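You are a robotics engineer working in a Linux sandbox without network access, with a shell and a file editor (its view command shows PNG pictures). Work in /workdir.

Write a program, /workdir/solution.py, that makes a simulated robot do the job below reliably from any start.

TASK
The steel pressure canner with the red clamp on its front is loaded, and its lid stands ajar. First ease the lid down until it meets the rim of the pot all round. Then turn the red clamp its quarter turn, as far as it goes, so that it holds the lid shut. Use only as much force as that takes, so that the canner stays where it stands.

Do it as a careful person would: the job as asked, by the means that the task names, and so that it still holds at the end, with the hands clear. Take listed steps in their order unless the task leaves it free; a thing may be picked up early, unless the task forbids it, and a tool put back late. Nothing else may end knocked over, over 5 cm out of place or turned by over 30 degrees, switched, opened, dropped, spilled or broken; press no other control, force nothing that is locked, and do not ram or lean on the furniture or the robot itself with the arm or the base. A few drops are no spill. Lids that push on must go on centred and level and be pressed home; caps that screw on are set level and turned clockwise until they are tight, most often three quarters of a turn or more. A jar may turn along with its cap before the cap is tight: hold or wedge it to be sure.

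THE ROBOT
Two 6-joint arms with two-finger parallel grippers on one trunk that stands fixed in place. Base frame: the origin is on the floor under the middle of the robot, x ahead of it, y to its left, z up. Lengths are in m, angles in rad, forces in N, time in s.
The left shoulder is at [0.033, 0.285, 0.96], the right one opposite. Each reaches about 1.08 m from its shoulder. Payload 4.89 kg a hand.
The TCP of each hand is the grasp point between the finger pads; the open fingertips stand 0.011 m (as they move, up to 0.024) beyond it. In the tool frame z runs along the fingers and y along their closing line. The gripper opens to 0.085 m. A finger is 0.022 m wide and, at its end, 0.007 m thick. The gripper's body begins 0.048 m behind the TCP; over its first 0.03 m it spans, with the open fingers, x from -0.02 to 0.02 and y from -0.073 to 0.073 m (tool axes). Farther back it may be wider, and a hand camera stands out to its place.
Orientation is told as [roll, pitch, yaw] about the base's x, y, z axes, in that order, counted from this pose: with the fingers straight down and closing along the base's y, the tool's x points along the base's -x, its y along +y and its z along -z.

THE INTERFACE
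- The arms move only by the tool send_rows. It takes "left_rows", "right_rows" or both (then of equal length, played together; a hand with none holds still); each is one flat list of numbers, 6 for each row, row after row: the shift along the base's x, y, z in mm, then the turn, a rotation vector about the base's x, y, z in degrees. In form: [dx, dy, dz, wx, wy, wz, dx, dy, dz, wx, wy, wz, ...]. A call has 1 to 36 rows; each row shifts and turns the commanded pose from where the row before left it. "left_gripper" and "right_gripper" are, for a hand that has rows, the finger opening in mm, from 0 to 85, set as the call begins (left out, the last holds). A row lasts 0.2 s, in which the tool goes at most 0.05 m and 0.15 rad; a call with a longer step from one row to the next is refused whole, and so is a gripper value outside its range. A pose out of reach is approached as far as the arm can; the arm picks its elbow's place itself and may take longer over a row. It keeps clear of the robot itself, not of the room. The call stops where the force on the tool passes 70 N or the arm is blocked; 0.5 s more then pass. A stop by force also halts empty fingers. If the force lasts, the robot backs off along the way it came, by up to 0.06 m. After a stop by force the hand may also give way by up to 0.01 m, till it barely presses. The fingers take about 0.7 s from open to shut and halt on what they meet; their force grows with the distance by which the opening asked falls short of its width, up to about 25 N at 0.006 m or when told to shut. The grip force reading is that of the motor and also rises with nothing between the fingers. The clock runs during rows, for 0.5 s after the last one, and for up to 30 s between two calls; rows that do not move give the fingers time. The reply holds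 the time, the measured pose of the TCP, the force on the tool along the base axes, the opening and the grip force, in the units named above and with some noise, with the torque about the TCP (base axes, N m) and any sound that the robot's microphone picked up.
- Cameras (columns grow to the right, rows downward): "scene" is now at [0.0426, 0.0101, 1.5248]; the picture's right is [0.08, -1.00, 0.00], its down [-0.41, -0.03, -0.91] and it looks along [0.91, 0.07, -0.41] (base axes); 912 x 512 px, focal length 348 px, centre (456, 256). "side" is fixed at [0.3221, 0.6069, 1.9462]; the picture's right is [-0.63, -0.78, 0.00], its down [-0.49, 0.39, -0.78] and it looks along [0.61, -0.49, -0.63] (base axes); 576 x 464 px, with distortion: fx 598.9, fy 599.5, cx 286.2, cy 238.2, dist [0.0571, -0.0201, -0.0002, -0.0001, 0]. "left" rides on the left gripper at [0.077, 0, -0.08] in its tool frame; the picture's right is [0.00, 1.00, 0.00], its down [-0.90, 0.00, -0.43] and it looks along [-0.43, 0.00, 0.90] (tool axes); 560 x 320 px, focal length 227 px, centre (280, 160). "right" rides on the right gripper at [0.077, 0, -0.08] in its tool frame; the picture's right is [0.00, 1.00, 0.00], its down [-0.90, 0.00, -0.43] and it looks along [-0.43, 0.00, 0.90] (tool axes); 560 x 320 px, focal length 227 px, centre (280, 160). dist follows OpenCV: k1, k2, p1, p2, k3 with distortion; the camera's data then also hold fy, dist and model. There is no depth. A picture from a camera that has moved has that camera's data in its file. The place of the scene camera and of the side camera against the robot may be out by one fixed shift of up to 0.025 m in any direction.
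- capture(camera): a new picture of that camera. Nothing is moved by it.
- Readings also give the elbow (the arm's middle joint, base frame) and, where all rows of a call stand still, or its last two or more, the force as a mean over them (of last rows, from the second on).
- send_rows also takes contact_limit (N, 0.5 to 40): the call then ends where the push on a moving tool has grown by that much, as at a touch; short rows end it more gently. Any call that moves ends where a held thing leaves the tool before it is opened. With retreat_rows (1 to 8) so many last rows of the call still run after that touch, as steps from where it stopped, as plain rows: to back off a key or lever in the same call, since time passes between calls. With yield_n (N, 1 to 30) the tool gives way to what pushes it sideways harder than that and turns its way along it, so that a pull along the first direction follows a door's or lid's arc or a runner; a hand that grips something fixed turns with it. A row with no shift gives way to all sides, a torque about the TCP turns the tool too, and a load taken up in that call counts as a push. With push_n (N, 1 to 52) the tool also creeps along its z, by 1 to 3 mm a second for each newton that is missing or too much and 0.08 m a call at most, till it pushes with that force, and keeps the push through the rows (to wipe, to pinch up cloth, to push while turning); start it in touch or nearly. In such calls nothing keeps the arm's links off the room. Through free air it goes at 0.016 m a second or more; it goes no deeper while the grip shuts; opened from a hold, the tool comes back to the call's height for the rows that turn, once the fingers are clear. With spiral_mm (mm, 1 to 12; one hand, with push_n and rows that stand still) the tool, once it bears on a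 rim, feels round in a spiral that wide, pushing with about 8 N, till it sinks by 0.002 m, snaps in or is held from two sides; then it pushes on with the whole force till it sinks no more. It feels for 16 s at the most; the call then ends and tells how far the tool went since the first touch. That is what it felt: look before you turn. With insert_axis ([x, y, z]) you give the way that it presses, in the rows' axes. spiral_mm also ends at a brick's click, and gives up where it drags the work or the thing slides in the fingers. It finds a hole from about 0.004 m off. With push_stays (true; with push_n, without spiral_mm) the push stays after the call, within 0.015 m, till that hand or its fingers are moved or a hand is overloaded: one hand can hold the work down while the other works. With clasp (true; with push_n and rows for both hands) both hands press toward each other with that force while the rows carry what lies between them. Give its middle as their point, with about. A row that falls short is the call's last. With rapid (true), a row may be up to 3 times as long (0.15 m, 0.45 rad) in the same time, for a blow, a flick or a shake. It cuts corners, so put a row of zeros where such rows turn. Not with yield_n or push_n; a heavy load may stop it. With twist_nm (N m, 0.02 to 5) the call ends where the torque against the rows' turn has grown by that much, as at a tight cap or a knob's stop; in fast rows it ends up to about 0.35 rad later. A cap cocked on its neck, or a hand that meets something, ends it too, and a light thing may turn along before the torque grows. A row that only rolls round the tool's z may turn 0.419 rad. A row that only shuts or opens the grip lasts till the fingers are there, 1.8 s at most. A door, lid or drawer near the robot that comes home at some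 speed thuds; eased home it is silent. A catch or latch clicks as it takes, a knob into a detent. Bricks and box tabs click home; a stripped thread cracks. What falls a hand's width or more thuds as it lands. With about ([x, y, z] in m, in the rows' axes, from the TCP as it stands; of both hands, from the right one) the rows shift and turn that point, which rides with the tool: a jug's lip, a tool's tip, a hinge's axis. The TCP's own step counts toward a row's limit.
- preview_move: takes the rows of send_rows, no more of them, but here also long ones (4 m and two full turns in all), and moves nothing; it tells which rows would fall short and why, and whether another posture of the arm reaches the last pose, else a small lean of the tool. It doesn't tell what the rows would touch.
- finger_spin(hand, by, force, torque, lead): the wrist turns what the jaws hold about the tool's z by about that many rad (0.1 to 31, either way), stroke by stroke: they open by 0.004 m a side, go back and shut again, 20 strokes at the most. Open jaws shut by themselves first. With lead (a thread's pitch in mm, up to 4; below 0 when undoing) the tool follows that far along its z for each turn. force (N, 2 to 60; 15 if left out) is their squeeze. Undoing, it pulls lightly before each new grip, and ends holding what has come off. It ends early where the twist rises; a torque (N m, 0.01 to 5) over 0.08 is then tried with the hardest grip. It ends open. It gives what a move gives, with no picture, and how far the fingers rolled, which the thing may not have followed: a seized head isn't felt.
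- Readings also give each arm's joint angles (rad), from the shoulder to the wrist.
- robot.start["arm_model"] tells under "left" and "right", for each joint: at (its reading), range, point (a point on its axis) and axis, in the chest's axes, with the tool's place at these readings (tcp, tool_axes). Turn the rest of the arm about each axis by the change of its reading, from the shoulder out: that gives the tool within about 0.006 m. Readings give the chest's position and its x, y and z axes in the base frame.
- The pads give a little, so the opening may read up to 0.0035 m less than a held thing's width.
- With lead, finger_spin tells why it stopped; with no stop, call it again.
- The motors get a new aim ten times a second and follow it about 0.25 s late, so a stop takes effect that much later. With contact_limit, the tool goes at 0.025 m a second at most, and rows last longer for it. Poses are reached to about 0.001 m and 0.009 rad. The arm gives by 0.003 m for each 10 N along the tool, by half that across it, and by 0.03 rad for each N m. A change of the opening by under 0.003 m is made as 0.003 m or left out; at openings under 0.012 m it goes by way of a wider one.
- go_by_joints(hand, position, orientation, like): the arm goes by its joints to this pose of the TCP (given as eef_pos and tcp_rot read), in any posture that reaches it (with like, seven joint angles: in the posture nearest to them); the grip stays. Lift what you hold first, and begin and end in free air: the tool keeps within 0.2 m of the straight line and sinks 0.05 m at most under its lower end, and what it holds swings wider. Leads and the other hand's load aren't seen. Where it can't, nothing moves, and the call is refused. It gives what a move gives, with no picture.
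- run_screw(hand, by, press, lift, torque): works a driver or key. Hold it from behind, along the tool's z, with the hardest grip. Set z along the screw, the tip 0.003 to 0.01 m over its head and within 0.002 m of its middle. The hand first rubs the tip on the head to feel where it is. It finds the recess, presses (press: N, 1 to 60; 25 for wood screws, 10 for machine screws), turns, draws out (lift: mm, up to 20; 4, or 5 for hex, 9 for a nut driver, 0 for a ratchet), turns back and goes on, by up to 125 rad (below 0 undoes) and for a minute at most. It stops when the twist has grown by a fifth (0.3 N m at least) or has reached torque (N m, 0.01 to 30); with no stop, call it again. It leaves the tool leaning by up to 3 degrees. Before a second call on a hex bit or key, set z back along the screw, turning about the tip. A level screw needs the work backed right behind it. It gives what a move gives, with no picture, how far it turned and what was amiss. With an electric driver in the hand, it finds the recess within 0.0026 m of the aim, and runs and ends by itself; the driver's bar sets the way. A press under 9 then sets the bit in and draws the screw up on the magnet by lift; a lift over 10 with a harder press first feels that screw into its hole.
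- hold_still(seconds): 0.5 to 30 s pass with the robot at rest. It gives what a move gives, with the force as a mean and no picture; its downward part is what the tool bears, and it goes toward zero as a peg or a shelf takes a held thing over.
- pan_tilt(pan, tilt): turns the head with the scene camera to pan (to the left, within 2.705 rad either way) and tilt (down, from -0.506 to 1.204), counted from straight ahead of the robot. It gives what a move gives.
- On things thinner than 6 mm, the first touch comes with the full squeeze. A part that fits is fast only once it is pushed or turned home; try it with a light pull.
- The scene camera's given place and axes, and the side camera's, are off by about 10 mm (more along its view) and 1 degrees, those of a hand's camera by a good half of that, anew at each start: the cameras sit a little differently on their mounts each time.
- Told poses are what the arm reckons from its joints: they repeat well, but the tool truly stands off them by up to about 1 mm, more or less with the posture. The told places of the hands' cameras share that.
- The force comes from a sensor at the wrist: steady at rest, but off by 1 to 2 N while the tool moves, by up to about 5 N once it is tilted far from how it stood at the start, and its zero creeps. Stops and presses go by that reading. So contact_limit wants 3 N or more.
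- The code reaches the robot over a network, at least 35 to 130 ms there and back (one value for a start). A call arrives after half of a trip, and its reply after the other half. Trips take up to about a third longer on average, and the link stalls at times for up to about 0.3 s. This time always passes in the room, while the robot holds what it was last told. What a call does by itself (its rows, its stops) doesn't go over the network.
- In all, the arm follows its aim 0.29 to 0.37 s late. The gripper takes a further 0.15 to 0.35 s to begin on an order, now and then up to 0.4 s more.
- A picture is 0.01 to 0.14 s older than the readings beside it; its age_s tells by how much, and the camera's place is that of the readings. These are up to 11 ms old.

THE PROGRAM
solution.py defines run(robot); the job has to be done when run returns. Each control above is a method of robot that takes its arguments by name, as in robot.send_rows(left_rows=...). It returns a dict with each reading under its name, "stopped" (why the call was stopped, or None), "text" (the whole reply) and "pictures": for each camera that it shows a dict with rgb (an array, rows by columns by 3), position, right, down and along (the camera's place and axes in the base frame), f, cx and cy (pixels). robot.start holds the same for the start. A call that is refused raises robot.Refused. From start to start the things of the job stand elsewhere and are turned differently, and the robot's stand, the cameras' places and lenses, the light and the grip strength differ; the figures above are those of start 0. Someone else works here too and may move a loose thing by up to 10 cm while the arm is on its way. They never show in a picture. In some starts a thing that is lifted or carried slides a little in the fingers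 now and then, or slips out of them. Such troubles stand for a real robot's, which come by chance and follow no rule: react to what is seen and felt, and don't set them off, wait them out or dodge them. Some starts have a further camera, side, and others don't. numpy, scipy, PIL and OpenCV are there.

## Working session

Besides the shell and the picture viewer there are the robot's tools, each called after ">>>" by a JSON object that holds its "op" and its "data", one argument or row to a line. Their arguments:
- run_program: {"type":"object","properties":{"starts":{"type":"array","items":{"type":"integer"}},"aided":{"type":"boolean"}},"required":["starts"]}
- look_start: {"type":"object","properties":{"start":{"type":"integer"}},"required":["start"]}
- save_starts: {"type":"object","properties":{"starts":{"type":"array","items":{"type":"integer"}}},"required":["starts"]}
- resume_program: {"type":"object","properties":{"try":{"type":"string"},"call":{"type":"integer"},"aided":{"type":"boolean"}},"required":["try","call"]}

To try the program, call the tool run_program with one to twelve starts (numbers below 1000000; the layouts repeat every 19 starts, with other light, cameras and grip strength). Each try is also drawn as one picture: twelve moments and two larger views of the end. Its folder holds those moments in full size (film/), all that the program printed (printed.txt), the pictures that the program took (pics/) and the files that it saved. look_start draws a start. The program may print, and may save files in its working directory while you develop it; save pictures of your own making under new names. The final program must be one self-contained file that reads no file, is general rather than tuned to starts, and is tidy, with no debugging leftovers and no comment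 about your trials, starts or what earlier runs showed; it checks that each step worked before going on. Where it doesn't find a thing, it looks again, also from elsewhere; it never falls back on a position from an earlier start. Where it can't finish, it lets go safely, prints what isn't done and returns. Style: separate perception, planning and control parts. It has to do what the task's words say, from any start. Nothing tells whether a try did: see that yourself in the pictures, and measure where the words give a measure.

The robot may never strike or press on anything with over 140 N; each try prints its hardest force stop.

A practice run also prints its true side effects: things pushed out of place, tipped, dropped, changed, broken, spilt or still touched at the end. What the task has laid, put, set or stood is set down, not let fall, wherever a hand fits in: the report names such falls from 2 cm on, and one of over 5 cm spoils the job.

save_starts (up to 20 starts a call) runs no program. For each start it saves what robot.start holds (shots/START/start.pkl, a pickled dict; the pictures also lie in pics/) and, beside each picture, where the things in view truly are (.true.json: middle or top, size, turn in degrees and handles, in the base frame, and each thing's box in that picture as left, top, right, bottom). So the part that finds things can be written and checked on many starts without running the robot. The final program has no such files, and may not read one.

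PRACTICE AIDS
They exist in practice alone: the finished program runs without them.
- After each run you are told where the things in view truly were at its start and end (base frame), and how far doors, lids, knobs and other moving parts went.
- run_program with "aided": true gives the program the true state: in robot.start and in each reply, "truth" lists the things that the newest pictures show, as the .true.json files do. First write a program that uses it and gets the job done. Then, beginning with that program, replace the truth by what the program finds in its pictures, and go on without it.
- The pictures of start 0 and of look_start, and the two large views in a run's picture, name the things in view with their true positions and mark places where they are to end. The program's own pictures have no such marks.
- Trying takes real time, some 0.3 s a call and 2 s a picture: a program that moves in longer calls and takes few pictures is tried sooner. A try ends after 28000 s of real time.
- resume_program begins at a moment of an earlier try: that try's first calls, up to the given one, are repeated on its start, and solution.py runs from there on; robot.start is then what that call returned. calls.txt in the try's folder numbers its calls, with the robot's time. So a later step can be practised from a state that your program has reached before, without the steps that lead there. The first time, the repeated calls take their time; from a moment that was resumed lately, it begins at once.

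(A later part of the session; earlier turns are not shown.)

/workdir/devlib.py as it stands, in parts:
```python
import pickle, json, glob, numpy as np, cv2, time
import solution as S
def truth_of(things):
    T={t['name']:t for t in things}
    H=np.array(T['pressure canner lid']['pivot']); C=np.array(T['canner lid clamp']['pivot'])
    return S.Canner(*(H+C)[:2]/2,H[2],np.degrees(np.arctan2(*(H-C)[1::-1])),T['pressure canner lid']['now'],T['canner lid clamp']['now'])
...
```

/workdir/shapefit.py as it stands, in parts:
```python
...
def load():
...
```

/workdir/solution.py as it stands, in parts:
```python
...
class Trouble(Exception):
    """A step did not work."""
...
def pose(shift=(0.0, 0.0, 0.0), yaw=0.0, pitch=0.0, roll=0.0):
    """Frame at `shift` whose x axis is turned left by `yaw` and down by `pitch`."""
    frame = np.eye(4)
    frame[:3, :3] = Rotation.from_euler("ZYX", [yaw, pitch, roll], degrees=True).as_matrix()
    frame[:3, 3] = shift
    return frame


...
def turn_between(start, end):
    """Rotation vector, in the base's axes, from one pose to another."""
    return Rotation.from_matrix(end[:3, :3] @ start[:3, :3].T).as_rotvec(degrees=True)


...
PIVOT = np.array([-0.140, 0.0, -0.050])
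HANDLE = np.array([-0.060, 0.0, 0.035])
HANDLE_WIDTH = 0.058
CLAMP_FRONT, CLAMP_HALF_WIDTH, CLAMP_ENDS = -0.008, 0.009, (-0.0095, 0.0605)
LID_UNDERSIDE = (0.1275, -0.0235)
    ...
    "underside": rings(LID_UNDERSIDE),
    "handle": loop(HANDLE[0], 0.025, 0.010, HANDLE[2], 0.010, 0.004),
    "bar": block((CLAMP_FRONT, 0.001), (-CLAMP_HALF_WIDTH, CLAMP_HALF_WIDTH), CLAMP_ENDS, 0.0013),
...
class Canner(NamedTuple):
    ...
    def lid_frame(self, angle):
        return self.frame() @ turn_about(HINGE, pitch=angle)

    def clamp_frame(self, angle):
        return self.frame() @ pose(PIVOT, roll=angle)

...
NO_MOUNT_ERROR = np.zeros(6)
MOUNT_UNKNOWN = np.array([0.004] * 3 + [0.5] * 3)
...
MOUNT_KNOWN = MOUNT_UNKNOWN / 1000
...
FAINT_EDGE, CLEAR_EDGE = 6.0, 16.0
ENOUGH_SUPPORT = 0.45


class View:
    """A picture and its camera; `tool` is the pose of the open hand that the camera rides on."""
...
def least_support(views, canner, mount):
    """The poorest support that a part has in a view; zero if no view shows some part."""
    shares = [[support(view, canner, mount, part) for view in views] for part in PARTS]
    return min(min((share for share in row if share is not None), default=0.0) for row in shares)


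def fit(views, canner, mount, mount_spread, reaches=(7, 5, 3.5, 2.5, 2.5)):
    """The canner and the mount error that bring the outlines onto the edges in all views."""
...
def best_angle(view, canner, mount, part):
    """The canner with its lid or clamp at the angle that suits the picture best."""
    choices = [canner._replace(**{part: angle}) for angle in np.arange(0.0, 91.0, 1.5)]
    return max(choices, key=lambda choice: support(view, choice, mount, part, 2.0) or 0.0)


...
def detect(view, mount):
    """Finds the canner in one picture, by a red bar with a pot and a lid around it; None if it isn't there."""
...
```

```bash
cd /workdir && cp solution.py master.py && sed -i 's/import solution as S/import master as S/' devlib.py && python - <<'EOF'
s=open('master.py').read()
s=s.replace("HANDLE[2], 0.010, 0.004)","HANDLE[2], 0.012, 0.004)")
s+='''

def track(view, canner, mount):
    """Finds the canner again, first where it was seen last; None if it isn't in the picture."""
    guess = best_angle(view, best_angle(view, canner, mount, "lid"), mount, "clamp")
    found = fit([view], guess, mount, MOUNT_KNOWN)[0]
    return found if least_support([view], found, mount) >= GOOD_SUPPORT else detect(view, mount)


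# ======================================================================================
# Planning: the tool's poses, from where the canner was seen
# ======================================================================================

def tool_at(frame, pad=(0.0, 0.0, 0.0)):
    """The tool with its fingers along the frame's x, its camera below and `pad` (tool axes) at the origin."""
    return frame @ pose(pitch=90.0) @ pose(-np.asarray(pad))


def outlook(canner, back, up, pitch, roll=0.0):
    """A pose from which to look at the canner, so far back and up from the clamp's pivot."""
    return tool_at(canner.frame() @ pose(PIVOT + (-back, 0.0, up), pitch=pitch, roll=roll))


def lookout(side):
    """A pose close to the robot from which a hand's camera overlooks the work top."""
    left = 1.0 if side == "left" else -1.0
    return tool_at(pose((0.50, 0.25 * left, 1.30), yaw=-15.0 * left, pitch=35.0))


def sweep(start, end, step):
    """Evenly spaced angles after `start` up to `end`, at most `step` apart."""
    return np.linspace(start, end, int(np.ceil(abs(end - start) / step)) + 1)[1:]


# Outlooks. The rolled ones tell the camera's mount error from the canner's place.
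FAR_LOOK, HIGH_LOOK, CLOSE_LOOK = (0.22, 0.14, 30.0), (0.12, 0.24, 45.0), (0.13, 0.16, 35.0)
SURVEY = (FAR_LOOK, (0.13, 0.14, 20.0, -55.0), (0.13, 0.14, 20.0, 55.0), HIGH_LOOK)


class Touch(NamedTuple):
    """A way to meet the lid: `pad` (tool axes) lies at `point` (lid axes), and the fingers point
    down by `slant` more than the lid does, within the range `pitches`."""
    point: tuple
    pad: tuple
    slant: float
    pitches: tuple
    width: float = 0.0

    def tool(self, canner, angle, shift=(0.0, 0.0, 0.0)):
        slant = np.clip(angle + self.slant, *self.pitches) - angle
        return tool_at(canner.lid_frame(angle) @ pose(np.add(self.point, shift), pitch=slant), self.pad)


FINGERTIPS = Touch((-0.103, 0.0, 0.001), (0.011, 0.0, 0.011), 0.0, (20.0, 28.0))
BY_HANDLE = Touch((HANDLE[0], 0.0, 0.024), (0.007, 0.0, 0.009), 13.0, (25.0, 60.0), HANDLE_WIDTH)
BY_LUG = Touch((-0.133, 0.0, -0.009), (0.0, 0.0, 0.019), 0.0, (0.0, 60.0), LUG_WIDTH)
LID_STANDOFF = (-0.05, 0.0, 0.02)
HOVER = 4.0
# The hinge holds a wide open lid; a nearly shut one sinks by itself, so it has to be in the grip by then.
SELF_HOLDING_ANGLES = (26.0, 24.0, 22.0, 20.0)


def choose_hold(canner, reach):
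    """How to hold the lid, and the angle to which it must be tipped so that the hand gets there."""
    angles = [canner.lid]
    if reach.allows(FINGERTIPS.tool(canner, canner.lid + HOVER)):
        angles += [angle for angle in SELF_HOLDING_ANGLES if angle < canner.lid - 1.5]
    for hold, angle in itertools.product((BY_HANDLE, BY_LUG), angles):
        if reach.allows(hold.tool(canner, angle)):
            return hold, angle
    raise Trouble("the lid is out of reach")


def at_clamp(canner, angle, back=0.0):
    """The open hand with one finger against the clamp's trailing side, near its free end."""
    contact = pose((CLAMP_FRONT / 2 - back, -CLAMP_HALF_WIDTH, 0.045))
    return tool_at(canner.clamp_frame(angle) @ contact, (0.0, -OPEN / 2, 0.001))


class Reach:
    """Tells from the arm's model whether the tool gets to a pose with the elbow still bent."""
    ELBOW, LEAST_BEND = 3, 0.35

    def __init__(self, start, side):
        model = start["arm_model"][side]
        self.chest = pose(start["chest position"])
        self.chest[:3, :3] = np.transpose(start["chest axes"])
        self.tool = pose(model["tcp"])
        self.tool[:3, :3] = np.transpose(model["tool_axes"])
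        ranges = np.array(model["range"])
        moving = ranges[:, 0] < ranges[:, 1]
        ranges[self.ELBOW, 0] = self.LEAST_BEND
        self.points, self.axes = np.array(model["point"])[moving], np.array(model["axis"])[moving]
        self.turns = (ranges - np.array(model["at"])[:, None])[moving].T

    def tool_after(self, turns):
        frame = self.chest
        for point, axis, turn in zip(self.points, self.axes, turns):
            joint = pose(point)
            joint[:3, :3] = Rotation.from_rotvec(axis * turn).as_matrix()
            frame = frame @ joint @ pose(-point)
        return frame @ self.tool

    def allows(self, goal):
        def misses(turns):
            tool = self.tool_after(turns)
            return np.r_[(goal - tool)[:3, 3], turn_between(tool, goal) / 200]

        nearest = least_squares(misses, np.clip(0.0, *(self.turns + [[0.1], [-0.1]])), bounds=self.turns)
        return np.linalg.norm(nearest.fun) < 0.0005


# ======================================================================================
# Control
# ======================================================================================

# Paces: the longest shift and turn of one row.
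TRAVEL, CAREFUL, GENTLE, CREEP = (0.030, 6.0), (0.005, 3.0), (0.0025, 2.5), (0.0005, 0.7)
MOST_ROWS = 36
FORCE_NOISE, STIFFNESS = 1.5, 6000.0


class Arm:
    """One arm: its newest readings, the pose that it was last sent to, and its moves."""

    def __init__(self, robot, side):
        self.robot, self.side = robot, side
        self.read(robot.start)
        self.aim = self.tool

    def read(self, reply):
        roll, pitch, yaw = np.degrees(reply[f"{self.side}_tcp_rot"])
        self.tool = pose(reply[f"{self.side}_eef_pos"], yaw, pitch, roll) @ pose(pitch=180.0)
        self.force = np.array(reply[f"{self.side}_wrist_force"])
        self.opening = reply[f"{self.side}_gripper_width"]

    def send(self, rows, **options):
        """Plays the rows and then stands still for a steady force reading; False if the arm was stopped."""
        rows = np.ravel(list(rows) + [np.zeros(6)] * 3).tolist()
        reply = self.robot.send_rows(**{f"{self.side}_rows": rows}, **options)
        self.read(reply)
        if reply["stopped"]:
            self.aim = self.tool
        return not reply["stopped"]

    def set_fingers(self, opening):
        self.send([np.zeros(6)] * 3, **{f"{self.side}_gripper": 1000 * opening})

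    def follow(self, path, pace, limit=None):
        """Goes through the poses; False if a push of `limit` or anything else stopped the tool."""
        rows = []
        for goal in path:
            shift, turn = (goal - self.aim)[:3, 3], turn_between(self.aim, goal)
            count = int(max(np.linalg.norm(shift) / pace[0], np.linalg.norm(turn) / pace[1])) + 1
            rows += [np.r_[1000 * shift, turn] / count] * count
            self.aim = goal
        options = {"contact_limit": limit} if limit else {}
        return all(self.send(rows[n:n + MOST_ROWS - 3], **options) for n in range(0, len(rows), MOST_ROWS - 3))

    def move(self, goal, pace=CAREFUL, limit=10.0):
        """Goes to a pose in free air, and makes sure that the tool is there."""
        for _ in range(3):
            if not self.follow([goal], pace, limit):
                raise Trouble("the hand met something on its way")
            missed = np.linalg.norm((goal - self.tool)[:3, 3])
            if missed < 0.0015 and np.linalg.norm(turn_between(self.tool, goal)) < 1.2:
                return
            self.aim = self.tool
        if missed > 0.004:
            raise Trouble("the hand doesn't get where it should")

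    def feel(self, goal, push):
        """Creeps toward a pose until something firm pushes back by `push`; False if nothing did."""
        rest = self.force
        for _ in range(4):
            arrived = self.follow([goal], CREEP, push)
            if np.linalg.norm(self.force - rest) > 0.8 * push:
                return True
            if arrived:
                break
        return False

    def let_go(self):
        """Opens the fingers and draws them straight back."""
        self.set_fingers(OPEN)
        self.aim = self.tool
        self.follow([self.tool @ pose((0.0, 0.0, -0.05))], CAREFUL, 10.0)

    def look(self):
        return View(self.robot.capture(camera=self.side)["pictures"][self.side], self.tool)


def slack(load):
    """The shift of the tool that takes a load off it."""
    return np.sign(load) * np.maximum(np.abs(load) - FORCE_NOISE, 0.0) / STIFFNESS


# ======================================================================================
# The job
# ======================================================================================

LID_SHUT, CLAMP_SHUT = 1.0, 2.5
TRIES = 4


class Job:
    """The steps of the job; each checks its own result and may be begun anew."""

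    def __init__(self, robot):
        self.robot = robot
        self.arms = {side: Arm(robot, side) for side in ("left", "right")}
        self.arm = self.canner = None
        self.mount = NO_MOUNT_ERROR

    def overviews(self):
        """Pictures of the work top: from the head as it stands, then turned, then from the hands."""
        yield View(self.robot.capture(camera="scene")["pictures"]["scene"])
        for pan in (0.6, -0.6, 0.0):
            self.robot.pan_tilt(pan=pan, tilt=0.45)
            yield View(self.robot.capture(camera="scene")["pictures"]["scene"])
        for side, arm in self.arms.items():
            arm.set_fingers(OPEN)
            arm.move(lookout(side), TRAVEL, None)
            yield arm.look()

    def search(self):
        """Roughly where the canner is."""
        for view in self.overviews():
            canner = detect(view, NO_MOUNT_ERROR)
            if canner:
                return canner
        raise Trouble("the canner is nowhere to be seen")

    def survey(self):
        """Finds the canner, and measures it and the hand camera's mount error from several sides."""
        self.canner = self.search()
        self.arm = self.arm or self.arms["left" if self.canner.y > 0 else "right"]
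        self.arm.set_fingers(OPEN)
        self.arm.move(outlook(self.canner, *FAR_LOOK), TRAVEL, None)
        views = []
        for place in SURVEY:
            self.arm.move(outlook(self.canner, *place), limit=15.0)
            views.append(self.arm.look())
            self.canner = detect(views[-1], NO_MOUNT_ERROR) or self.canner
        canner, mount = fit(views, self.canner, NO_MOUNT_ERROR, MOUNT_UNKNOWN, (12, 8, 5, 3.5, 2.5, 2.5))
        if least_support(views, canner, mount) < ENOUGH_SUPPORT:
            raise Trouble("the pictures of the canner don't agree")
        self.canner, self.mount = canner, mount

    def inspect(self):
        """The canner as it is now, seen from close by; it is followed if it has been moved."""
        for place in (CLOSE_LOOK, HIGH_LOOK, FAR_LOOK, CLOSE_LOOK):
            self.arm.move(outlook(self.canner, *place), limit=15.0)
            seen = track(self.arm.look(), self.canner, self.mount)
            steady = seen and np.linalg.norm(np.subtract(seen[:3], self.canner[:3])) < 0.008
            self.canner = seen or self.search()
            if steady:
                return seen
        raise Trouble("the canner isn't seen to stand still")

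    def shut_lid(self):
        canner = self.inspect()
        if canner.lid > LID_SHUT:
            hold, angle = choose_hold(canner, Reach(self.robot.start, self.arm.side))
            if angle < canner.lid:
                self.tip_lid(canner, angle)
                canner = self.inspect()
                if abs(canner.lid - angle) > 2.0:
                    raise Trouble(f"the lid stands at {canner.lid:.0f} degrees, not at {angle:.0f}")
            self.lower_lid(canner, hold)
            canner = self.inspect()
        if canner.lid > LID_SHUT:
            raise Trouble(f"the lid is still open by {canner.lid:.1f} degrees")

    def tip_lid(self, canner, angle):
        """Eases the lid down to `angle` with the fingertips on its front."""
        arm, above = self.arm, canner.lid + HOVER
        arm.move(FINGERTIPS.tool(canner, above, LID_STANDOFF))
        arm.move(FINGERTIPS.tool(canner, above), limit=5.0)
        if not arm.follow([FINGERTIPS.tool(canner, a) for a in sweep(above, angle, 2.0)], GENTLE, 6.0):
            raise Trouble("the lid resists")
        arm.move(FINGERTIPS.tool(canner, angle, LID_STANDOFF))

    def lower_lid(self, canner, hold):
        """Grips the lid and leads it round its hinge onto the rim, giving way to any sideways load."""
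        arm, give = self.arm, np.zeros(3)
        arm.move(hold.tool(canner, canner.lid, LID_STANDOFF))
        arm.move(hold.tool(canner, canner.lid), GENTLE, 5.0)
        rest = arm.force

        def load_at(angle):
            return (arm.force - rest) @ canner.lid_frame(angle)[:3, :3]

        for play in (0.005, 0.002, -0.002, -0.006):
            arm.set_fingers(hold.width + play)
            give[:2] += slack(load_at(canner.lid)[:2])
            arm.follow([hold.tool(canner, canner.lid, give)], GENTLE)
        for angle in sweep(canner.lid, 2.0, 2.5):
            if abs(arm.opening - hold.width) > 0.004:
                raise Trouble("the fingers don't hold the lid")
            arm.follow([hold.tool(canner, angle, give)], GENTLE, 8.0)
            if load_at(angle)[2] > 6.0:
                raise Trouble("something holds the lid up")
            give[:2] += slack(load_at(angle)[:2])
        arm.feel(hold.tool(canner, -2.0, give), 3.0)
        arm.set_fingers(OPEN)
        arm.move(hold.tool(canner, 0.0, LID_STANDOFF))

    def shut_clamp(self):
        canner = self.inspect()
        if canner.lid > LID_SHUT:
            raise Trouble("the lid isn't shut")
        self.turn_clamp(canner)
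        canner = self.inspect()
        if canner.clamp > CLAMP_SHUT or canner.lid > LID_SHUT:
            raise Trouble(f"the clamp is {canner.clamp:.1f} and the lid {canner.lid:.1f} degrees from shut")

    def turn_clamp(self, canner):
        """Pushes the clamp round with one finger until it is felt to meet its stop."""
        arm, start = self.arm, canner.clamp + 8.0
        arm.move(at_clamp(canner, start, 0.07), limit=15.0)
        arm.move(at_clamp(canner, start), GENTLE, 5.0)
        if not arm.follow([at_clamp(canner, a) for a in sweep(start, 5.0, 2.0)], GENTLE, 9.0):
            raise Trouble("the clamp resists")
        at_stop = arm.feel(at_clamp(canner, -10.0), 4.0)
        arm.follow([at_clamp(canner, 3.0)], GENTLE)
        arm.move(at_clamp(canner, 3.0, 0.07))
        if not at_stop:
            raise Trouble("the clamp's stop wasn't felt")

    def stand_clear(self):
        self.arm.move(outlook(self.canner, *FAR_LOOK))

    def attempt(self, step):
        """Runs a step until it works, letting go after each failure; False if it never did."""
        for _ in range(TRIES):
            try:
                step()
                return True
            except (Trouble, self.robot.Refused) as trouble:
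                print(f"Trouble: {trouble}.")
            if self.arm:
                self.arm.let_go()
        return False


def run(robot):
    job = Job(robot)
    steps = [("find the canner", job.survey), ("ease the lid shut", job.shut_lid),
             ("turn the clamp to its stop", job.shut_clamp), ("draw the hand clear", job.stand_clear)]
    for done, (_, step) in enumerate(steps):
        if not job.attempt(step):
            print("Not done: " + "; ".join(name for name, _ in steps[done:]) + ".")
            return
    print(f"Done: the lid is {job.canner.lid:.1f} and the clamp {job.canner.clamp:.1f} degrees from shut.")
'''
s=s.replace("HANDLE_WIDTH = 0.058\n","HANDLE_WIDTH, LUG_WIDTH = 0.058, 0.012\nOPEN = 0.085\n")
s=s.replace("ENOUGH_SUPPORT = 0.45\n","ENOUGH_SUPPORT, GOOD_SUPPORT = 0.45, 0.6\n")
open('master.py','w').write(s)
EOF
cat > shim.py <<'EOF'


# ---- development shim ----
import pickle, sys, time
_run = run
class _Spy:
    def __init__(s, robot):
        s._r = robot; s.start = robot.start; s.Refused = robot.Refused; s.log = []; s.last = robot.start
    def __getattr__(s, name):
        f = getattr(s._r, name)
        def call(**kw):
            r = f(**kw)
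            fr = sys._getframe(1); names = []
            while fr and fr.f_code.co_name != 'attempt':
                if fr.f_code.co_name not in ('send', '<genexpr>'): names.append(fr.f_code.co_name)
                fr = fr.f_back
            tr = ''
            if 'truth' in r:
                T = {t['name']: t for t in r['truth']}
                tr = [T[n].get('now', T[n]['centre']) for n in ('pressure canner lid', 'canner lid clamp', 'pressure canner') if n in T]
            if name == 'capture':
                s.log.append((kw['camera'], r['pictures'][kw['camera']], r.get('truth'),
                              (np.array(s.last['left_eef_pos']), Rotation.from_euler('xyz', s.last['left_tcp_rot']).as_matrix() @ np.diag([-1., 1, -1]))))
            else:
                s.last = r
                print('<'.join(names[:3]), r['clock'], len(kw.get('left_rows', [])) // 6, kw.get('left_gripper', ''), r['left_eef_pos'], 'F', r['left_wrist_force'],
                      'w', r['left_gripper_width'], r['left_grasp_force'], 'el', r['left_joint angles'][3], tr, r.get('heard', ''), (r['stopped'] or '')[:70])
            return r
        return call
def _loud(name):
    f = globals()[name]
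    def g(*a, **k):
        t = time.process_time(); r = f(*a, **k)
        print('  ##', name, np.round(r, 4).tolist() if isinstance(r, Canner) else r, '%.1fs' % (time.process_time() - t)); return r
    globals()[name] = g
for _n in ('detect', 'track', 'choose_hold'): _loud(_n)
def run(robot):
    spy = _Spy(robot)
    try: _run(spy)
    finally: pickle.dump(spy.log, open('log.pkl', 'wb'))
EOF
cat > t_plan.py <<'EOF'
from devlib import *
for i in (0,1,2,3,5):
    s=pickle.load(open(f'shots/{i}/start.pkl','rb')); tr=truth_of(json.load(open(f'shots/{i}/pics/000_scene.true.json'))['things'])
    r=S.Reach(s,'left'); out=[]; t=time.time()
    for dx in (-0.06,-0.03,0,0.01,0.02,0.03,0.04,0.06,0.08,0.10):
        try: h,a=S.choose_hold(tr._replace(x=tr.x+dx),r); out.append((dx,'H' if h is S.BY_HANDLE else 'L',a))
        except S.Trouble: out.append((dx,None))
    print(i,out,'%.1f'%(time.time()-t))
EOF
python t_plan.py; cat master.py shim.py > solution.py
```

```text
0 [(-0.06, 'H', 33.1), (-0.03, 'H', 26.0), (0, 'H', 26.0), (0.01, 'H', 24.0), (0.02, 'H', 22.0), (0.03, 'H', 22.0), (0.04, 'H', 20.0), (0.06, 'L', 33.1), (0.08, 'L', 33.1), (0.1, None)] 0.8
1 [(-0.06, 'H', 33.1), (-0.03, 'H', 26.0), (0, 'H', 26.0), (0.01, 'H', 26.0), (0.02, 'H', 26.0), (0.03, 'H', 26.0), (0.04, 'H', 24.0), (0.06, 'H', 22.0), (0.08, 'L', 33.1), (0.1, 'L', 33.1)] 0.7
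2 [(-0.06, 'H', 26.0), (-0.03, 'H', 26.0), (0, 'H', 26.0), (0.01, 'H', 24.0), (0.02, 'H', 22.0), (0.03, 'H', 22.0), (0.04, 'L', 35.0), (0.06, 'L', 35.0), (0.08, None), (0.1, None)] 0.8
3 [(-0.06, 'H', 26.0), (-0.03, 'H', 26.0), (0, 'H', 26.0), (0.01, 'H', 24.0), (0.02, 'H', 22.0), (0.03, 'H', 22.0), (0.04, 'L', 35.0), (0.06, 'L', 35.0), (0.08, None), (0.1, None)] 0.7
5 [(-0.06, 'H', 26.0), (-0.03, 'H', 26.0), (0, 'H', 26.0), (0.01, 'H', 24.0), (0.02, 'H', 22.0), (0.03, 'H', 22.0), (0.04, 'L', 35.0), (0.06, 'L', 35.0), (0.08, None), (0.1, None)] 0.8
```

>>> {"op": "run_program", "data": {
  "starts": [2],
  "aided": true
}}

```text
start 2: the program ran to its end; ended at 248 s after 86 calls; force stops 0; side effects: none; picture: runs/006_start2/film.png
truly, at the start (base frame, m): pressure canner lid middle [1.001, 0.14, 1.27], turned to 35.0 degrees (shut 0.0, open 100.0); canner lid clamp middle [0.839, 0.114, 1.145], turned to 90.0 degrees (shut 0.0, open 90.0); pressure canner middle [0.976, 0.14, 1.053], turned -90.0 degrees; apple chips jar middle [0.71, -0.24, 0.971], turned -90.0 degrees; morels jar middle [0.71, -0.35, 0.971], turned -90.0 degrees; stand mixer dial middle [0.849, -0.55, 1.179], turned to 0.0 degrees (shut 0.0, open 180.0); jar vacuum sealer seal button middle [0.86, -0.255, 0.958], slid to -0.0 (shut 0.0, open 0.002)
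truly, at the end (base frame, m): pressure canner lid middle [0.979, 0.14, 1.188], turned to -0.0 degrees (shut 0.0, open 100.0); canner lid clamp middle [0.839, 0.14, 1.171], turned to -0.0 degrees (shut 0.0, open 90.0); pressure canner middle [0.976, 0.14, 1.053], turned -90.0 degrees; apple chips jar middle [0.71, -0.24, 0.971], turned -90.0 degrees; morels jar middle [0.71, -0.35, 0.971], turned -90.0 degrees; pressure canner can button middle [0.83, 0.09, 0.962], slid to -0.0 (shut 0.0, open 0.002); canner steam valve middle [1.01, 0.09, 1.224], turned to 0.0 degrees (shut 0.0, open 90.0); apple ring middle [0.71, 0.28, 0.918], turned 180.0 degrees; salsa jar middle [0.98, 0.098, 1.062], turned 180.0 degrees; wax beans jar middle [0.98, 0.182, 1.062], turned 180.0 degrees; stand mixer dial middle [0.849, -0.55, 1.179], turned to 0.0 degrees (shut 0.0, open 180.0); apple ring middle [0.71, 0.355, 0.918], turned 180.0 degrees; jar vacuum sealer seal button middle [0.86, -0.255, 0.958], slid to -0.0 (shut 0.0, open 0.002)
truly, parts that move: pressure canner lid turns from 0 (shut) to 100 (open) degrees: 35 at the start, -0 to 35 on the way, -0 at the end; canner lid clamp turns from 0 (shut) to 90 (open) degrees: 90 at the start, -0 to 90 on the way, -0 at the end; stand mixer dial turns from 0 (shut) to 180 (open) degrees: 0 at the start, 0 to 0 on the way, 0 at the end; jar vacuum sealer seal button slides from 0 (shut) to 2 (open) mm: -0 at the start, -0 to -0 on the way, -0 at the end; pressure canner can button slides from 0 (shut) to 2 (open) mm: -0 at the start, -0 to -0 on the way, -0 at the end; canner steam valve turns from 0 (shut) to 90 (open) degrees: 0 at the start, 0 to 0 on the way, 0 at the end; jar vacuum sealer lid turns from 0 (shut) to 100 (open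) degrees: -0 at the start, -0 to -0 on the way, -0 at the end; dehydrator dial turns from 0 (shut) to 180 (open) degrees: 0 at the start, 0 to 0 on the way, 0 at the end
clamp 193.8 17  [0.7641, 0.1718, 1.1935] F [0.8, 1.8, 7.1] w 0.0848 0.1 el 1.749 [-0.0, -0.0, [0.976, 0.14, 1.053]]  
follow<move<turn_clamp 195.2 4  [0.7643, 0.1717, 1.1915] F [0.9, 1.8, 6.9] w 0.0848 0.1 el 1.751 [-0.0, -0.0, [0.976, 0.14, 1.053]]  
Trouble: the clamp's stop wasn't felt.
set_fingers<let_go 197.1 6 85.0 [0.7642, 0.1717, 1.1915] F [1.1, 1.7, 6.9] w 0.0848 0.0 el 1.751 [-0.0, -0.0, [0.976, 0.14, 1.053]]  
follow<let_go 200.6 14  [0.7158, 0.1712, 1.192] F [1.2, 1.6, 7.1] w 0.0848 0.0 el 1.881 [-0.0, -0.0, [0.976, 0.14, 1.053]]  
follow<move<inspect 206.7 27  [0.7099, 0.1402, 1.3049] F [0.6, 1.7, 5.4] w 0.0848 0.0 el 1.471 [-0.0, -0.0, [0.976, 0.14, 1.053]]  
  ## track [0.9796, 0.1399, 1.1949, 0.0651, 0.1803, -0.3544] 0.2s
follow<move<turn_clamp 213.4 29  [0.7646, 0.1661, 1.1924] F [0.7, 1.6, 7.2] w 0.0848 0.0 el 1.738 [-0.0, -0.0, [0.976, 0.14, 1.053]]  
follow<move<turn_clamp 214.8 4  [0.7654, 0.1675, 1.1945] F [0.4, 1.7, 7.2] w 0.0848 0.0 el 1.74 [-0.0, -0.0, [0.976, 0.14, 1.053]]  
follow<move<turn_clamp 221.9 32  [0.8351, 0.1669, 1.1943] F [0.7, 2.1, 7.2] w 0.0848 0.0 el 1.529 [-0.0, -0.0, [0.976, 0.14, 1.053]]  
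follow<turn_clamp<shut_clamp 223.5 5  [0.8346, 0.1687, 1.1932] F [0.2, 2.1, 7.4] w 0.0848 0.0 el 1.536 [-0.0, -0.0, [0.976, 0.14, 1.053]]  
follow<feel<turn_clamp 227.2 33  [0.8346, 0.1736, 1.1888] F [0.2, 0.9, 7.8] w 0.0853 0.1 el 1.546 [-0.0, -0.0, [0.976, 0.14, 1.053]]  stopped in row 16 (left hand): the force on the tool changed by as muc
follow<feel<turn_clamp 228.6 21  [0.8344, 0.1734, 1.1885] F [0.7, -1.4, 7.2] w 0.0853 1.3 el 1.546 [-0.0, -0.0, [0.976, 0.14, 1.053]]  stopped in row 4 (left hand): the force on the tool changed by as much
follow<turn_clamp<shut_clamp 230.5 6  [0.8348, 0.1718, 1.1922] F [0.4, 2.6, 7.5] w 0.0848 0.0 el 1.536 [-0.0, -0.0, [0.976, 0.14, 1.053]]  
follow<move<turn_clamp 234.5 17  [0.7651, 0.1721, 1.192] F [1.0, 2.3, 7.1] w 0.0848 0.1 el 1.747 [-0.0, -0.0, [0.976, 0.14, 1.053]]  
follow<move<inspect 241.0 29  [0.7104, 0.1409, 1.3063] F [0.5, 2.3, 5.0] w 0.0848 0.1 el 1.461 [-0.0, -0.0, [0.976, 0.14, 1.053]]  
follow<move<inspect 242.4 4  [0.7095, 0.1397, 1.3053] F [0.3, 2.6, 5.7] w 0.0848 0.0 el 1.461 [-0.0, -0.0, [0.976, 0.14, 1.053]]  
  ## track [0.9795, 0.1399, 1.1951, 0.0545, -0.1784, -0.1988] 0.1s
follow<move<stand_clear 247.7 22  [0.62, 0.1395, 1.2865] F [0.5, 2.0, 5.9] w 0.0848 0.0 el 1.754 [-0.0, -0.0, [0.976, 0.14, 1.053]]  
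Done: the lid is -0.2 and the clamp -0.2 degrees from shut.
```

```bash
cd /workdir; sed 's/stopped in row/STOP/; s/(left hand): the force.*//' runs/006_start2/printed.txt | cut -c1-200
```

```text
  ## detect [0.9607, 0.1614, 1.2061, 0.4362, 34.8556, 89.0136] 0.9s
set_fingers<survey 2.9 6 85.0 [0.3129, 0.2298, 1.5024] F [-0.1, 0.2, -0.2] w 0.0853 0.1 el 0.326 [35.0, 90.0, [0.976, 0.14, 1.053]]  
follow<move<survey 6.7 16  [0.6001, 0.1582, 1.2952] F [0.3, 2.3, 5.6] w 0.0853 0.0 el 1.798 [35.0, 90.0, [0.976, 0.14, 1.053]]  
follow<move<survey 8.2 4  [0.6001, 0.1583, 1.2952] F [0.3, 2.3, 5.3] w 0.0853 0.0 el 1.798 [35.0, 90.0, [0.976, 0.14, 1.053]]  
  ## detect [0.9778, 0.1427, 1.1997, 0.04, 34.8581, 90.012] 0.7s
follow<move<survey 14.7 25  [0.7077, 0.1429, 1.2892] F [0.3, 1.8, 5.8] w 0.0853 0.0 el 1.665 [35.0, 90.0, [0.976, 0.14, 1.053]]  
  ## detect [0.9764, 0.1427, 1.1961, -0.1469, 34.8648, 90.3037] 0.4s
follow<move<survey 23.0 36  [0.7081, 0.1432, 1.2856] F [0.7, 2.1, 6.0] w 0.0853 0.0 el 1.672 [35.0, 90.0, [0.976, 0.14, 1.053]]  
follow<move<survey 25.0 7  [0.7081, 0.1433, 1.2858] F [0.6, 1.5, 6.3] w 0.0853 0.0 el 1.67 [35.0, 90.0, [0.976, 0.14, 1.053]]  
follow<move<survey 26.5 4  [0.7063, 0.1425, 1.2856] F [1.5, 1.8, 6.0] w 0.0853 0.1 el 1.674 [35.0, 90.0, [0.976, 0.14, 1.053]]  
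  ## detect [0.9778, 0.1401, 1.1997, 0.2806, 34.9411, 90.2051] 0.4s
follow<move<survey 32.4 24  [0.7162, 0.1385, 1.3885] F [0.7, 1.4, 4.0] w 0.0853 0.0 el 1.031 [35.0, 90.0, [0.976, 0.14, 1.053]]  
follow<move<survey 33.9 4  [0.7183, 0.1391, 1.3897] F [0.8, 1.1, 4.1] w 0.0853 0.0 el 1.023 [35.0, 90.0, [0.976, 0.14, 1.053]]  
  ## detect [0.9792, 0.1418, 1.1995, -0.0445, 35.0527, 89.5378] 0.4s
follow<move<inspect 39.3 21  [0.7095, 0.1391, 1.3053] F [0.0, 1.9, 5.4] w 0.0853 0.1 el 1.468 [35.0, 90.0, [0.976, 0.14, 1.053]]  
  ## track [0.9799, 0.1399, 1.1947, -0.0023, 35.0302, 89.886] 0.2s
  ## choose_hold (Touch(point=(np.float64(-0.06), 0.0, 0.024), pad=(0.007, 0.0, 0.009), slant=13.0, pitches=(25.0, 60.0), width=0.058), 26.0) 0.1s
follow<move<tip_lid 47.4 36  [0.8513, 0.1388, 1.3843] F [0.4, 2.3, 5.4] w 0.0853 0.1 el 0.878 [35.0, 90.0, [0.976, 0.14, 1.053]]  
follow<move<tip_lid 50.9 14  [0.8986, 0.1389, 1.4107] F [0.5, 1.6, 5.2] w 0.0853 0.1 el 0.562 [35.0, 90.0, [0.976, 0.14, 1.053]]  
follow<move<tip_lid 52.3 4  [0.9012, 0.1396, 1.4105] F [0.2, 1.9, 5.8] w 0.0853 0.2 el 0.548 [35.0, 90.0, [0.976, 0.14, 1.053]]  
follow<move<tip_lid 55.8 14  [0.9275, 0.1404, 1.3632] F [0.4, 1.9, 5.8] w 0.0853 0.1 el 0.611 [35.0, 90.0, [0.976, 0.14, 1.053]]  
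follow<tip_lid<shut_lid 62.7 31  [0.8966, 0.1401, 1.3171] F [1.3, 1.7, 5.7] w 0.0853 0.0 el 0.963 [25.7, 90.0, [0.976, 0.14, 1.053]]  
follow<move<tip_lid 66.3 14  [0.8603, 0.1396, 1.3564] F [1.1, 1.7, 6.0] w 0.0853 0.0 el 0.997 [25.7, 90.0, [0.976, 0.14, 1.053]]  
follow<move<inspect 73.9 35  [0.7105, 0.1397, 1.3051] F [0.8, 1.8, 5.4] w 0.0853 0.1 el 1.464 [25.7, 90.0, [0.976, 0.14, 1.053]]  
  ## track [0.9799, 0.1398, 1.195, 0.0343, 25.7298, 90.0878] 0.2s
follow<move<lower_lid 82.0 36  [0.8685, 0.1401, 1.3448] F [0.9, 1.8, 5.5] w 0.0853 0.1 el 0.785 [25.7, 90.0, [0.976, 0.14, 1.053]]  
follow<move<lower_lid 85.0 12  [0.9118, 0.1398, 1.3552] F [0.7, 1.8, 5.1] w 0.0853 0.1 el 0.447 [25.7, 90.0, [0.976, 0.14, 1.053]]  
follow<move<lower_lid 90.7 25  [0.9493, 0.1405, 1.3159] F [0.6, 1.5, 5.2] w 0.0853 0.0 el 0.361 [25.7, 90.0, [0.976, 0.14, 1.053]]  
follow<move<lower_lid 92.2 4  [0.9475, 0.1388, 1.3147] F [-0.2, 1.8, 5.3] w 0.0853 0.0 el 0.389 [25.7, 90.0, [0.976, 0.14, 1.053]]  
set_fingers<lower_lid<shut_lid 94.6 6 63.0 [0.9474, 0.1388, 1.3147] F [-0.3, 1.6, 5.2] w 0.0632 0.0 el 0.389 [25.7, 90.0, [0.976, 0.14, 1.053]]  
follow<lower_lid<shut_lid 96.1 4  [0.9474, 0.1388, 1.3147] F [0.1, 1.9, 5.3] w 0.0632 0.0 el 0.389 [25.7, 90.0, [0.976, 0.14, 1.053]]  
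set_fingers<lower_lid<shut_lid 97.9 6 60.00000000000001 [0.9474, 0.1391, 1.3147] F [0.1, 1.9, 5.3] w 0.0605 0.2 el 0.391 [25.7, 90.0, [0.976, 0.14, 1.053]]  
follow<lower_lid<shut_lid 99.4 4  [0.9474, 0.1391, 1.3147] F [0.0, 1.5, 5.4] w 0.0605 0.5 el 0.391 [25.6, 90.0, [0.976, 0.14, 1.053]]  
set_fingers<lower_lid<shut_lid 101.4 6 56.0 [0.9475, 0.1401, 1.3145] F [-0.6, 4.1, 5.4] w 0.0589 20.5 el 0.387 [25.5, 90.0, [0.977, 0.14, 1.053]]  
follow<lower_lid<shut_lid 102.9 4  [0.9476, 0.1401, 1.3143] F [-2.5, 5.9, 5.3] w 0.0583 20.8 el 0.387 [25.4, 90.0, [0.977, 0.14, 1.053]]  
set_fingers<lower_lid<shut_lid 104.8 6 52.00000000000001 [0.9477, 0.14, 1.3138] F [-0.2, 1.9, 5.3] w 0.0583 27.9 el 0.398 [25.3, 90.0, [0.977, 0.14, 1.053]]  
follow<lower_lid<shut_lid 106.2 4  [0.9478, 0.14, 1.3136] F [-0.2, 1.6, 5.3] w 0.0583 27.2 el 0.4 [25.3, 90.0, [0.977, 0.14, 1.053]]  
follow<lower_lid<shut_lid 108.3 7  [0.9431, 0.1398, 1.3072] F [1.7, 2.9, 5.2] w 0.0583 27.7 el 0.545 [23.0, 90.0, [0.977, 0.14, 1.053]]  
follow<lower_lid<shut_lid 110.3 7  [0.9383, 0.14, 1.2992] F [0.9, 3.1, 4.9] w 0.0583 27.5 el 0.674 [20.5, 90.0, [0.977, 0.14, 1.053]]  
follow<lower_lid<shut_lid 112.4 7  [0.9343, 0.1397, 1.2922] F [0.7, 2.8, 5.5] w 0.0583 27.5 el 0.768 [18.2, 90.0, [0.977, 0.14, 1.053]]  
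follow<lower_lid<shut_lid 114.4 7  [0.9306, 0.1399, 1.2841] F [1.9, 2.2, 6.0] w 0.0583 27.3 el 0.845 [15.8, 90.0, [0.976, 0.14, 1.053]]  
follow<lower_lid<shut_lid 116.5 7  [0.9268, 0.1399, 1.2771] F [3.1, 1.7, 5.5] w 0.0583 26.7 el 0.918 [13.5, 90.0, [0.976, 0.14, 1.053]]  
follow<lower_lid<shut_lid 118.5 7  [0.9238, 0.1397, 1.2685] F [-1.2, 5.1, 6.2] w 0.0583 27.5 el 0.976 [11.0, 90.0, [0.976, 0.14, 1.053]]  
follow<lower_lid<shut_lid 120.6 7  [0.9214, 0.1397, 1.2603] F [1.5, 3.1, 6.0] w 0.0583 27.4 el 1.005 [8.6, 90.0, [0.976, 0.14, 1.053]]  
follow<lower_lid<shut_lid 122.6 7  [0.9199, 0.1398, 1.2526] F [-1.5, 3.0, 5.7] w 0.0583 26.9 el 1.03 [6.3, 90.0, [0.976, 0.14, 1.053]]  
follow<lower_lid<shut_lid 124.7 7  [0.9181, 0.1398, 1.2449] F [1.0, 1.2, 6.6] w 0.0583 26.6 el 1.052 [4.0, 90.0, [0.976, 0.14, 1.053]]  
follow<lower_lid<shut_lid 126.8 7  [0.9167, 0.1397, 1.2364] F [1.5, 3.0, 6.1] w 0.0583 27.8 el 1.075 [1.6, 90.0, [0.976, 0.14, 1.053]]  
follow<feel<lower_lid 129.6 32  [0.9158, 0.1398, 1.231] F [0.4, 1.3, 6.5] w 0.0583 27.3 el 1.087 [-0.0, 90.0, [0.976, 0.14, 1.053]]  STOP 11 
follow<feel<lower_lid 130.9 21  [0.9158, 0.1398, 1.231] F [0.7, 2.4, 6.4] w 0.0583 27.4 el 1.089 [-0.0, 90.0, [0.976, 0.14, 1.053]]  STOP 4 
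follow<feel<lower_lid 131.9 21  [0.9158, 0.1398, 1.2311] F [1.9, 1.1, 6.5] w 0.0583 26.6 el 1.089 [-0.0, 90.0, [0.976, 0.14, 1.053]]  STOP 2 
follow<feel<lower_lid 132.9 22  [0.9159, 0.1398, 1.2311] F [0.8, 1.7, 6.4] w 0.0583 27.0 el 1.086 [-0.0, 90.0, [0.976, 0.14, 1.053]]  STOP 2 
set_fingers<lower_lid<shut_lid 135.4 6 85.0 [0.9152, 0.1398, 1.2312] F [0.8, 1.4, 5.6] w 0.0848 0.1 el 1.091 [-0.0, 90.0, [0.976, 0.14, 1.053]]  
follow<move<lower_lid 138.8 14  [0.8636, 0.1392, 1.2489] F [0.9, 1.6, 6.1] w 0.0848 0.0 el 1.25 [-0.0, 90.0, [0.976, 0.14, 1.053]]  
follow<move<inspect 146.7 36  [0.7085, 0.1402, 1.3048] F [0.5, 1.6, 5.2] w 0.0848 0.1 el 1.473 [-0.0, 90.0, [0.976, 0.14, 1.053]]  
follow<move<inspect 148.1 4  [0.7099, 0.1394, 1.3049] F [0.8, 2.0, 5.7] w 0.0848 0.1 el 1.466 [-0.0, 90.0, [0.976, 0.14, 1.053]]  
  ## track [0.9796, 0.1399, 1.1951, 0.02, -0.0022, 89.8879] 0.2s
follow<move<inspect 149.8 4  [0.7099, 0.1394, 1.3049] F [0.9, 2.2, 5.6] w 0.0848 0.1 el 1.466 [-0.0, 90.0, [0.976, 0.14, 1.053]]  
  ## track [0.9793, 0.14, 1.1952, -0.0467, -0.0143, 89.6796] 0.2s
follow<move<turn_clamp 157.9 36  [0.7619, 0.0932, 1.1798] F [0.4, 1.9, 7.4] w 0.0848 0.1 el 1.621 [-0.0, 90.0, [0.976, 0.14, 1.053]]  
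follow<move<turn_clamp 159.5 5  [0.7658, 0.0903, 1.1729] F [0.7, 1.7, 7.1] w 0.0848 0.1 el 1.616 [-0.0, 90.0, [0.976, 0.14, 1.053]]  
follow<move<turn_clamp 161.0 4  [0.7647, 0.0909, 1.1718] F [0.7, 1.1, 7.6] w 0.0848 0.1 el 1.623 [-0.0, 90.0, [0.976, 0.14, 1.053]]  
follow<move<turn_clamp 167.8 31  [0.8344, 0.0912, 1.1721] F [-0.2, 2.0, 7.8] w 0.0848 0.1 el 1.415 [-0.0, 90.0, [0.976, 0.14, 1.053]]  
follow<turn_clamp<shut_clamp 175.7 36  [0.8338, 0.1439, 1.2002] F [0.3, 0.1, 7.2] w 0.0853 1.3 el 1.492 [-0.0, 33.5, [0.976, 0.14, 1.053]]  
follow<turn_clamp<shut_clamp 179.7 17  [0.8338, 0.1698, 1.1925] F [0.5, 0.5, 7.5] w 0.0853 0.9 el 1.541 [-0.0, 5.3, [0.976, 0.14, 1.053]]  
follow<feel<turn_clamp 183.6 33  [0.8341, 0.1734, 1.1874] F [0.4, -1.0, 6.0] w 0.0853 1.2 el 1.55 [-0.0, -0.0, [0.976, 0.14, 1.053]]  STOP 17 
follow<feel<turn_clamp 184.9 20  [0.834, 0.1732, 1.1874] F [0.0, -1.5, 6.2] w 0.0853 0.9 el 1.55 [-0.0, -0.0, [0.976, 0.14, 1.053]]  STOP 4 
follow<feel<turn_clamp 186.7 21  [0.8341, 0.173, 1.1866] F [0.9, -1.9, 6.0] w 0.0853 1.2 el 1.55 [-0.0, -0.0, [0.976, 0.14, 1.053]]  STOP 6 
follow<feel<turn_clamp 187.7 20  [0.8339, 0.1726, 1.1875] F [0.2, -1.6, 5.7] w 0.0853 1.4 el 1.548 [-0.0, -0.0, [0.976, 0.14, 1.053]]  STOP 2 
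follow<turn_clamp<shut_clamp 189.7 7  [0.8345, 0.1726, 1.1935] F [-0.1, 2.0, 7.0] w 0.0848 0.1 el 1.539 [-0.0, -0.0, [0.976, 0.14, 1.053]]  
follow<move<turn_clamp 193.8 17  [0.7641, 0.1718, 1.1935] F [0.8, 1.8, 7.1] w 0.0848 0.1 el 1.749 [-0.0, -0.0, [0.976, 0.14, 1.053]]  
follow<move<turn_clamp 195.2 4  [0.7643, 0.1717, 1.1915] F [0.9, 1.8, 6.9] w 0.0848 0.1 el 1.751 [-0.0, -0.0, [0.976, 0.14, 1.053]]  
Trouble: the clamp's stop wasn't felt.
set_fingers<let_go 197.1 6 85.0 [0.7642, 0.1717, 1.1915] F [1.1, 1.7, 6.9] w 0.0848 0.0 el 1.751 [-0.0, -0.0, [0.976, 0.14, 1.053]]  
follow<let_go 200.6 14  [0.7158, 0.1712, 1.192] F [1.2, 1.6, 7.1] w 0.0848 0.0 el 1.881 [-0.0, -0.0, [0.976, 0.14, 1.053]]  
follow<move<inspect 206.7 27  [0.7099, 0.1402, 1.3049] F [0.6, 1.7, 5.4] w 0.0848 0.0 el 1.471 [-0.0, -0.0, [0.976, 0.14, 1.053]]  
  ## track [0.9796, 0.1399, 1.1949, 0.0651, 0.1803, -0.3544] 0.2s
follow<move<turn_clamp 213.4 29  [0.7646, 0.1661, 1.1924] F [0.7, 1.6, 7.2] w 0.0848 0.0 el 1.738 [-0.0, -0.0, [0.976, 0.14, 1.053]]  
follow<move<turn_clamp 214.8 4  [0.7654, 0.1675, 1.1945] F [0.4, 1.7, 7.2] w 0.0848 0.0 el 1.74 [-0.0, -0.0, [0.976, 0.14, 1.053]]  
follow<move<turn_clamp 221.9 32  [0.8351, 0.1669, 1.1943] F [0.7, 2.1, 7.2] w 0.0848 0.0 el 1.529 [-0.0, -0.0, [0.976, 0.14, 1.053]]  
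follow<turn_clamp<shut_clamp 223.5 5  [0.8346, 0.1687, 1.1932] F [0.2, 2.1, 7.4] w 0.0848 0.0 el 1.536 [-0.0, -0.0, [0.976, 0.14, 1.053]]  
follow<feel<turn_clamp 227.2 33  [0.8346, 0.1736, 1.1888] F [0.2, 0.9, 7.8] w 0.0853 0.1 el 1.546 [-0.0, -0.0, [0.976, 0.14, 1.053]]  STOP 16 
follow<feel<turn_clamp 228.6 21  [0.8344, 0.1734, 1.1885] F [0.7, -1.4, 7.2] w 0.0853 1.3 el 1.546 [-0.0, -0.0, [0.976, 0.14, 1.053]]  STOP 4 
follow<turn_clamp<shut_clamp 230.5 6  [0.8348, 0.1718, 1.1922] F [0.4, 2.6, 7.5] w 0.0848 0.0 el 1.536 [-0.0, -0.0, [0.976, 0.14, 1.053]]  
follow<move<turn_clamp 234.5 17  [0.7651, 0.1721, 1.192] F [1.0, 2.3, 7.1] w 0.0848 0.1 el 1.747 [-0.0, -0.0, [0.976, 0.14, 1.053]]  
follow<move<inspect 241.0 29  [0.7104, 0.1409, 1.3063] F [0.5, 2.3, 5.0] w 0.0848 0.1 el 1.461 [-0.0, -0.0, [0.976, 0.14, 1.053]]  
follow<move<inspect 242.4 4  [0.7095, 0.1397, 1.3053] F [0.3, 2.6, 5.7] w 0.0848 0.0 el 1.461 [-0.0, -0.0, [0.976, 0.14, 1.053]]  
  ## track [0.9795, 0.1399, 1.1951, 0.0545, -0.1784, -0.1988] 0.1s
follow<move<stand_clear 247.7 22  [0.62, 0.1395, 1.2865] F [0.5, 2.0, 5.9] w 0.0848 0.0 el 1.754 [-0.0, -0.0, [0.976, 0.14, 1.053]]  
Done: the lid is -0.2 and the clamp -0.2 degrees from shut.
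```

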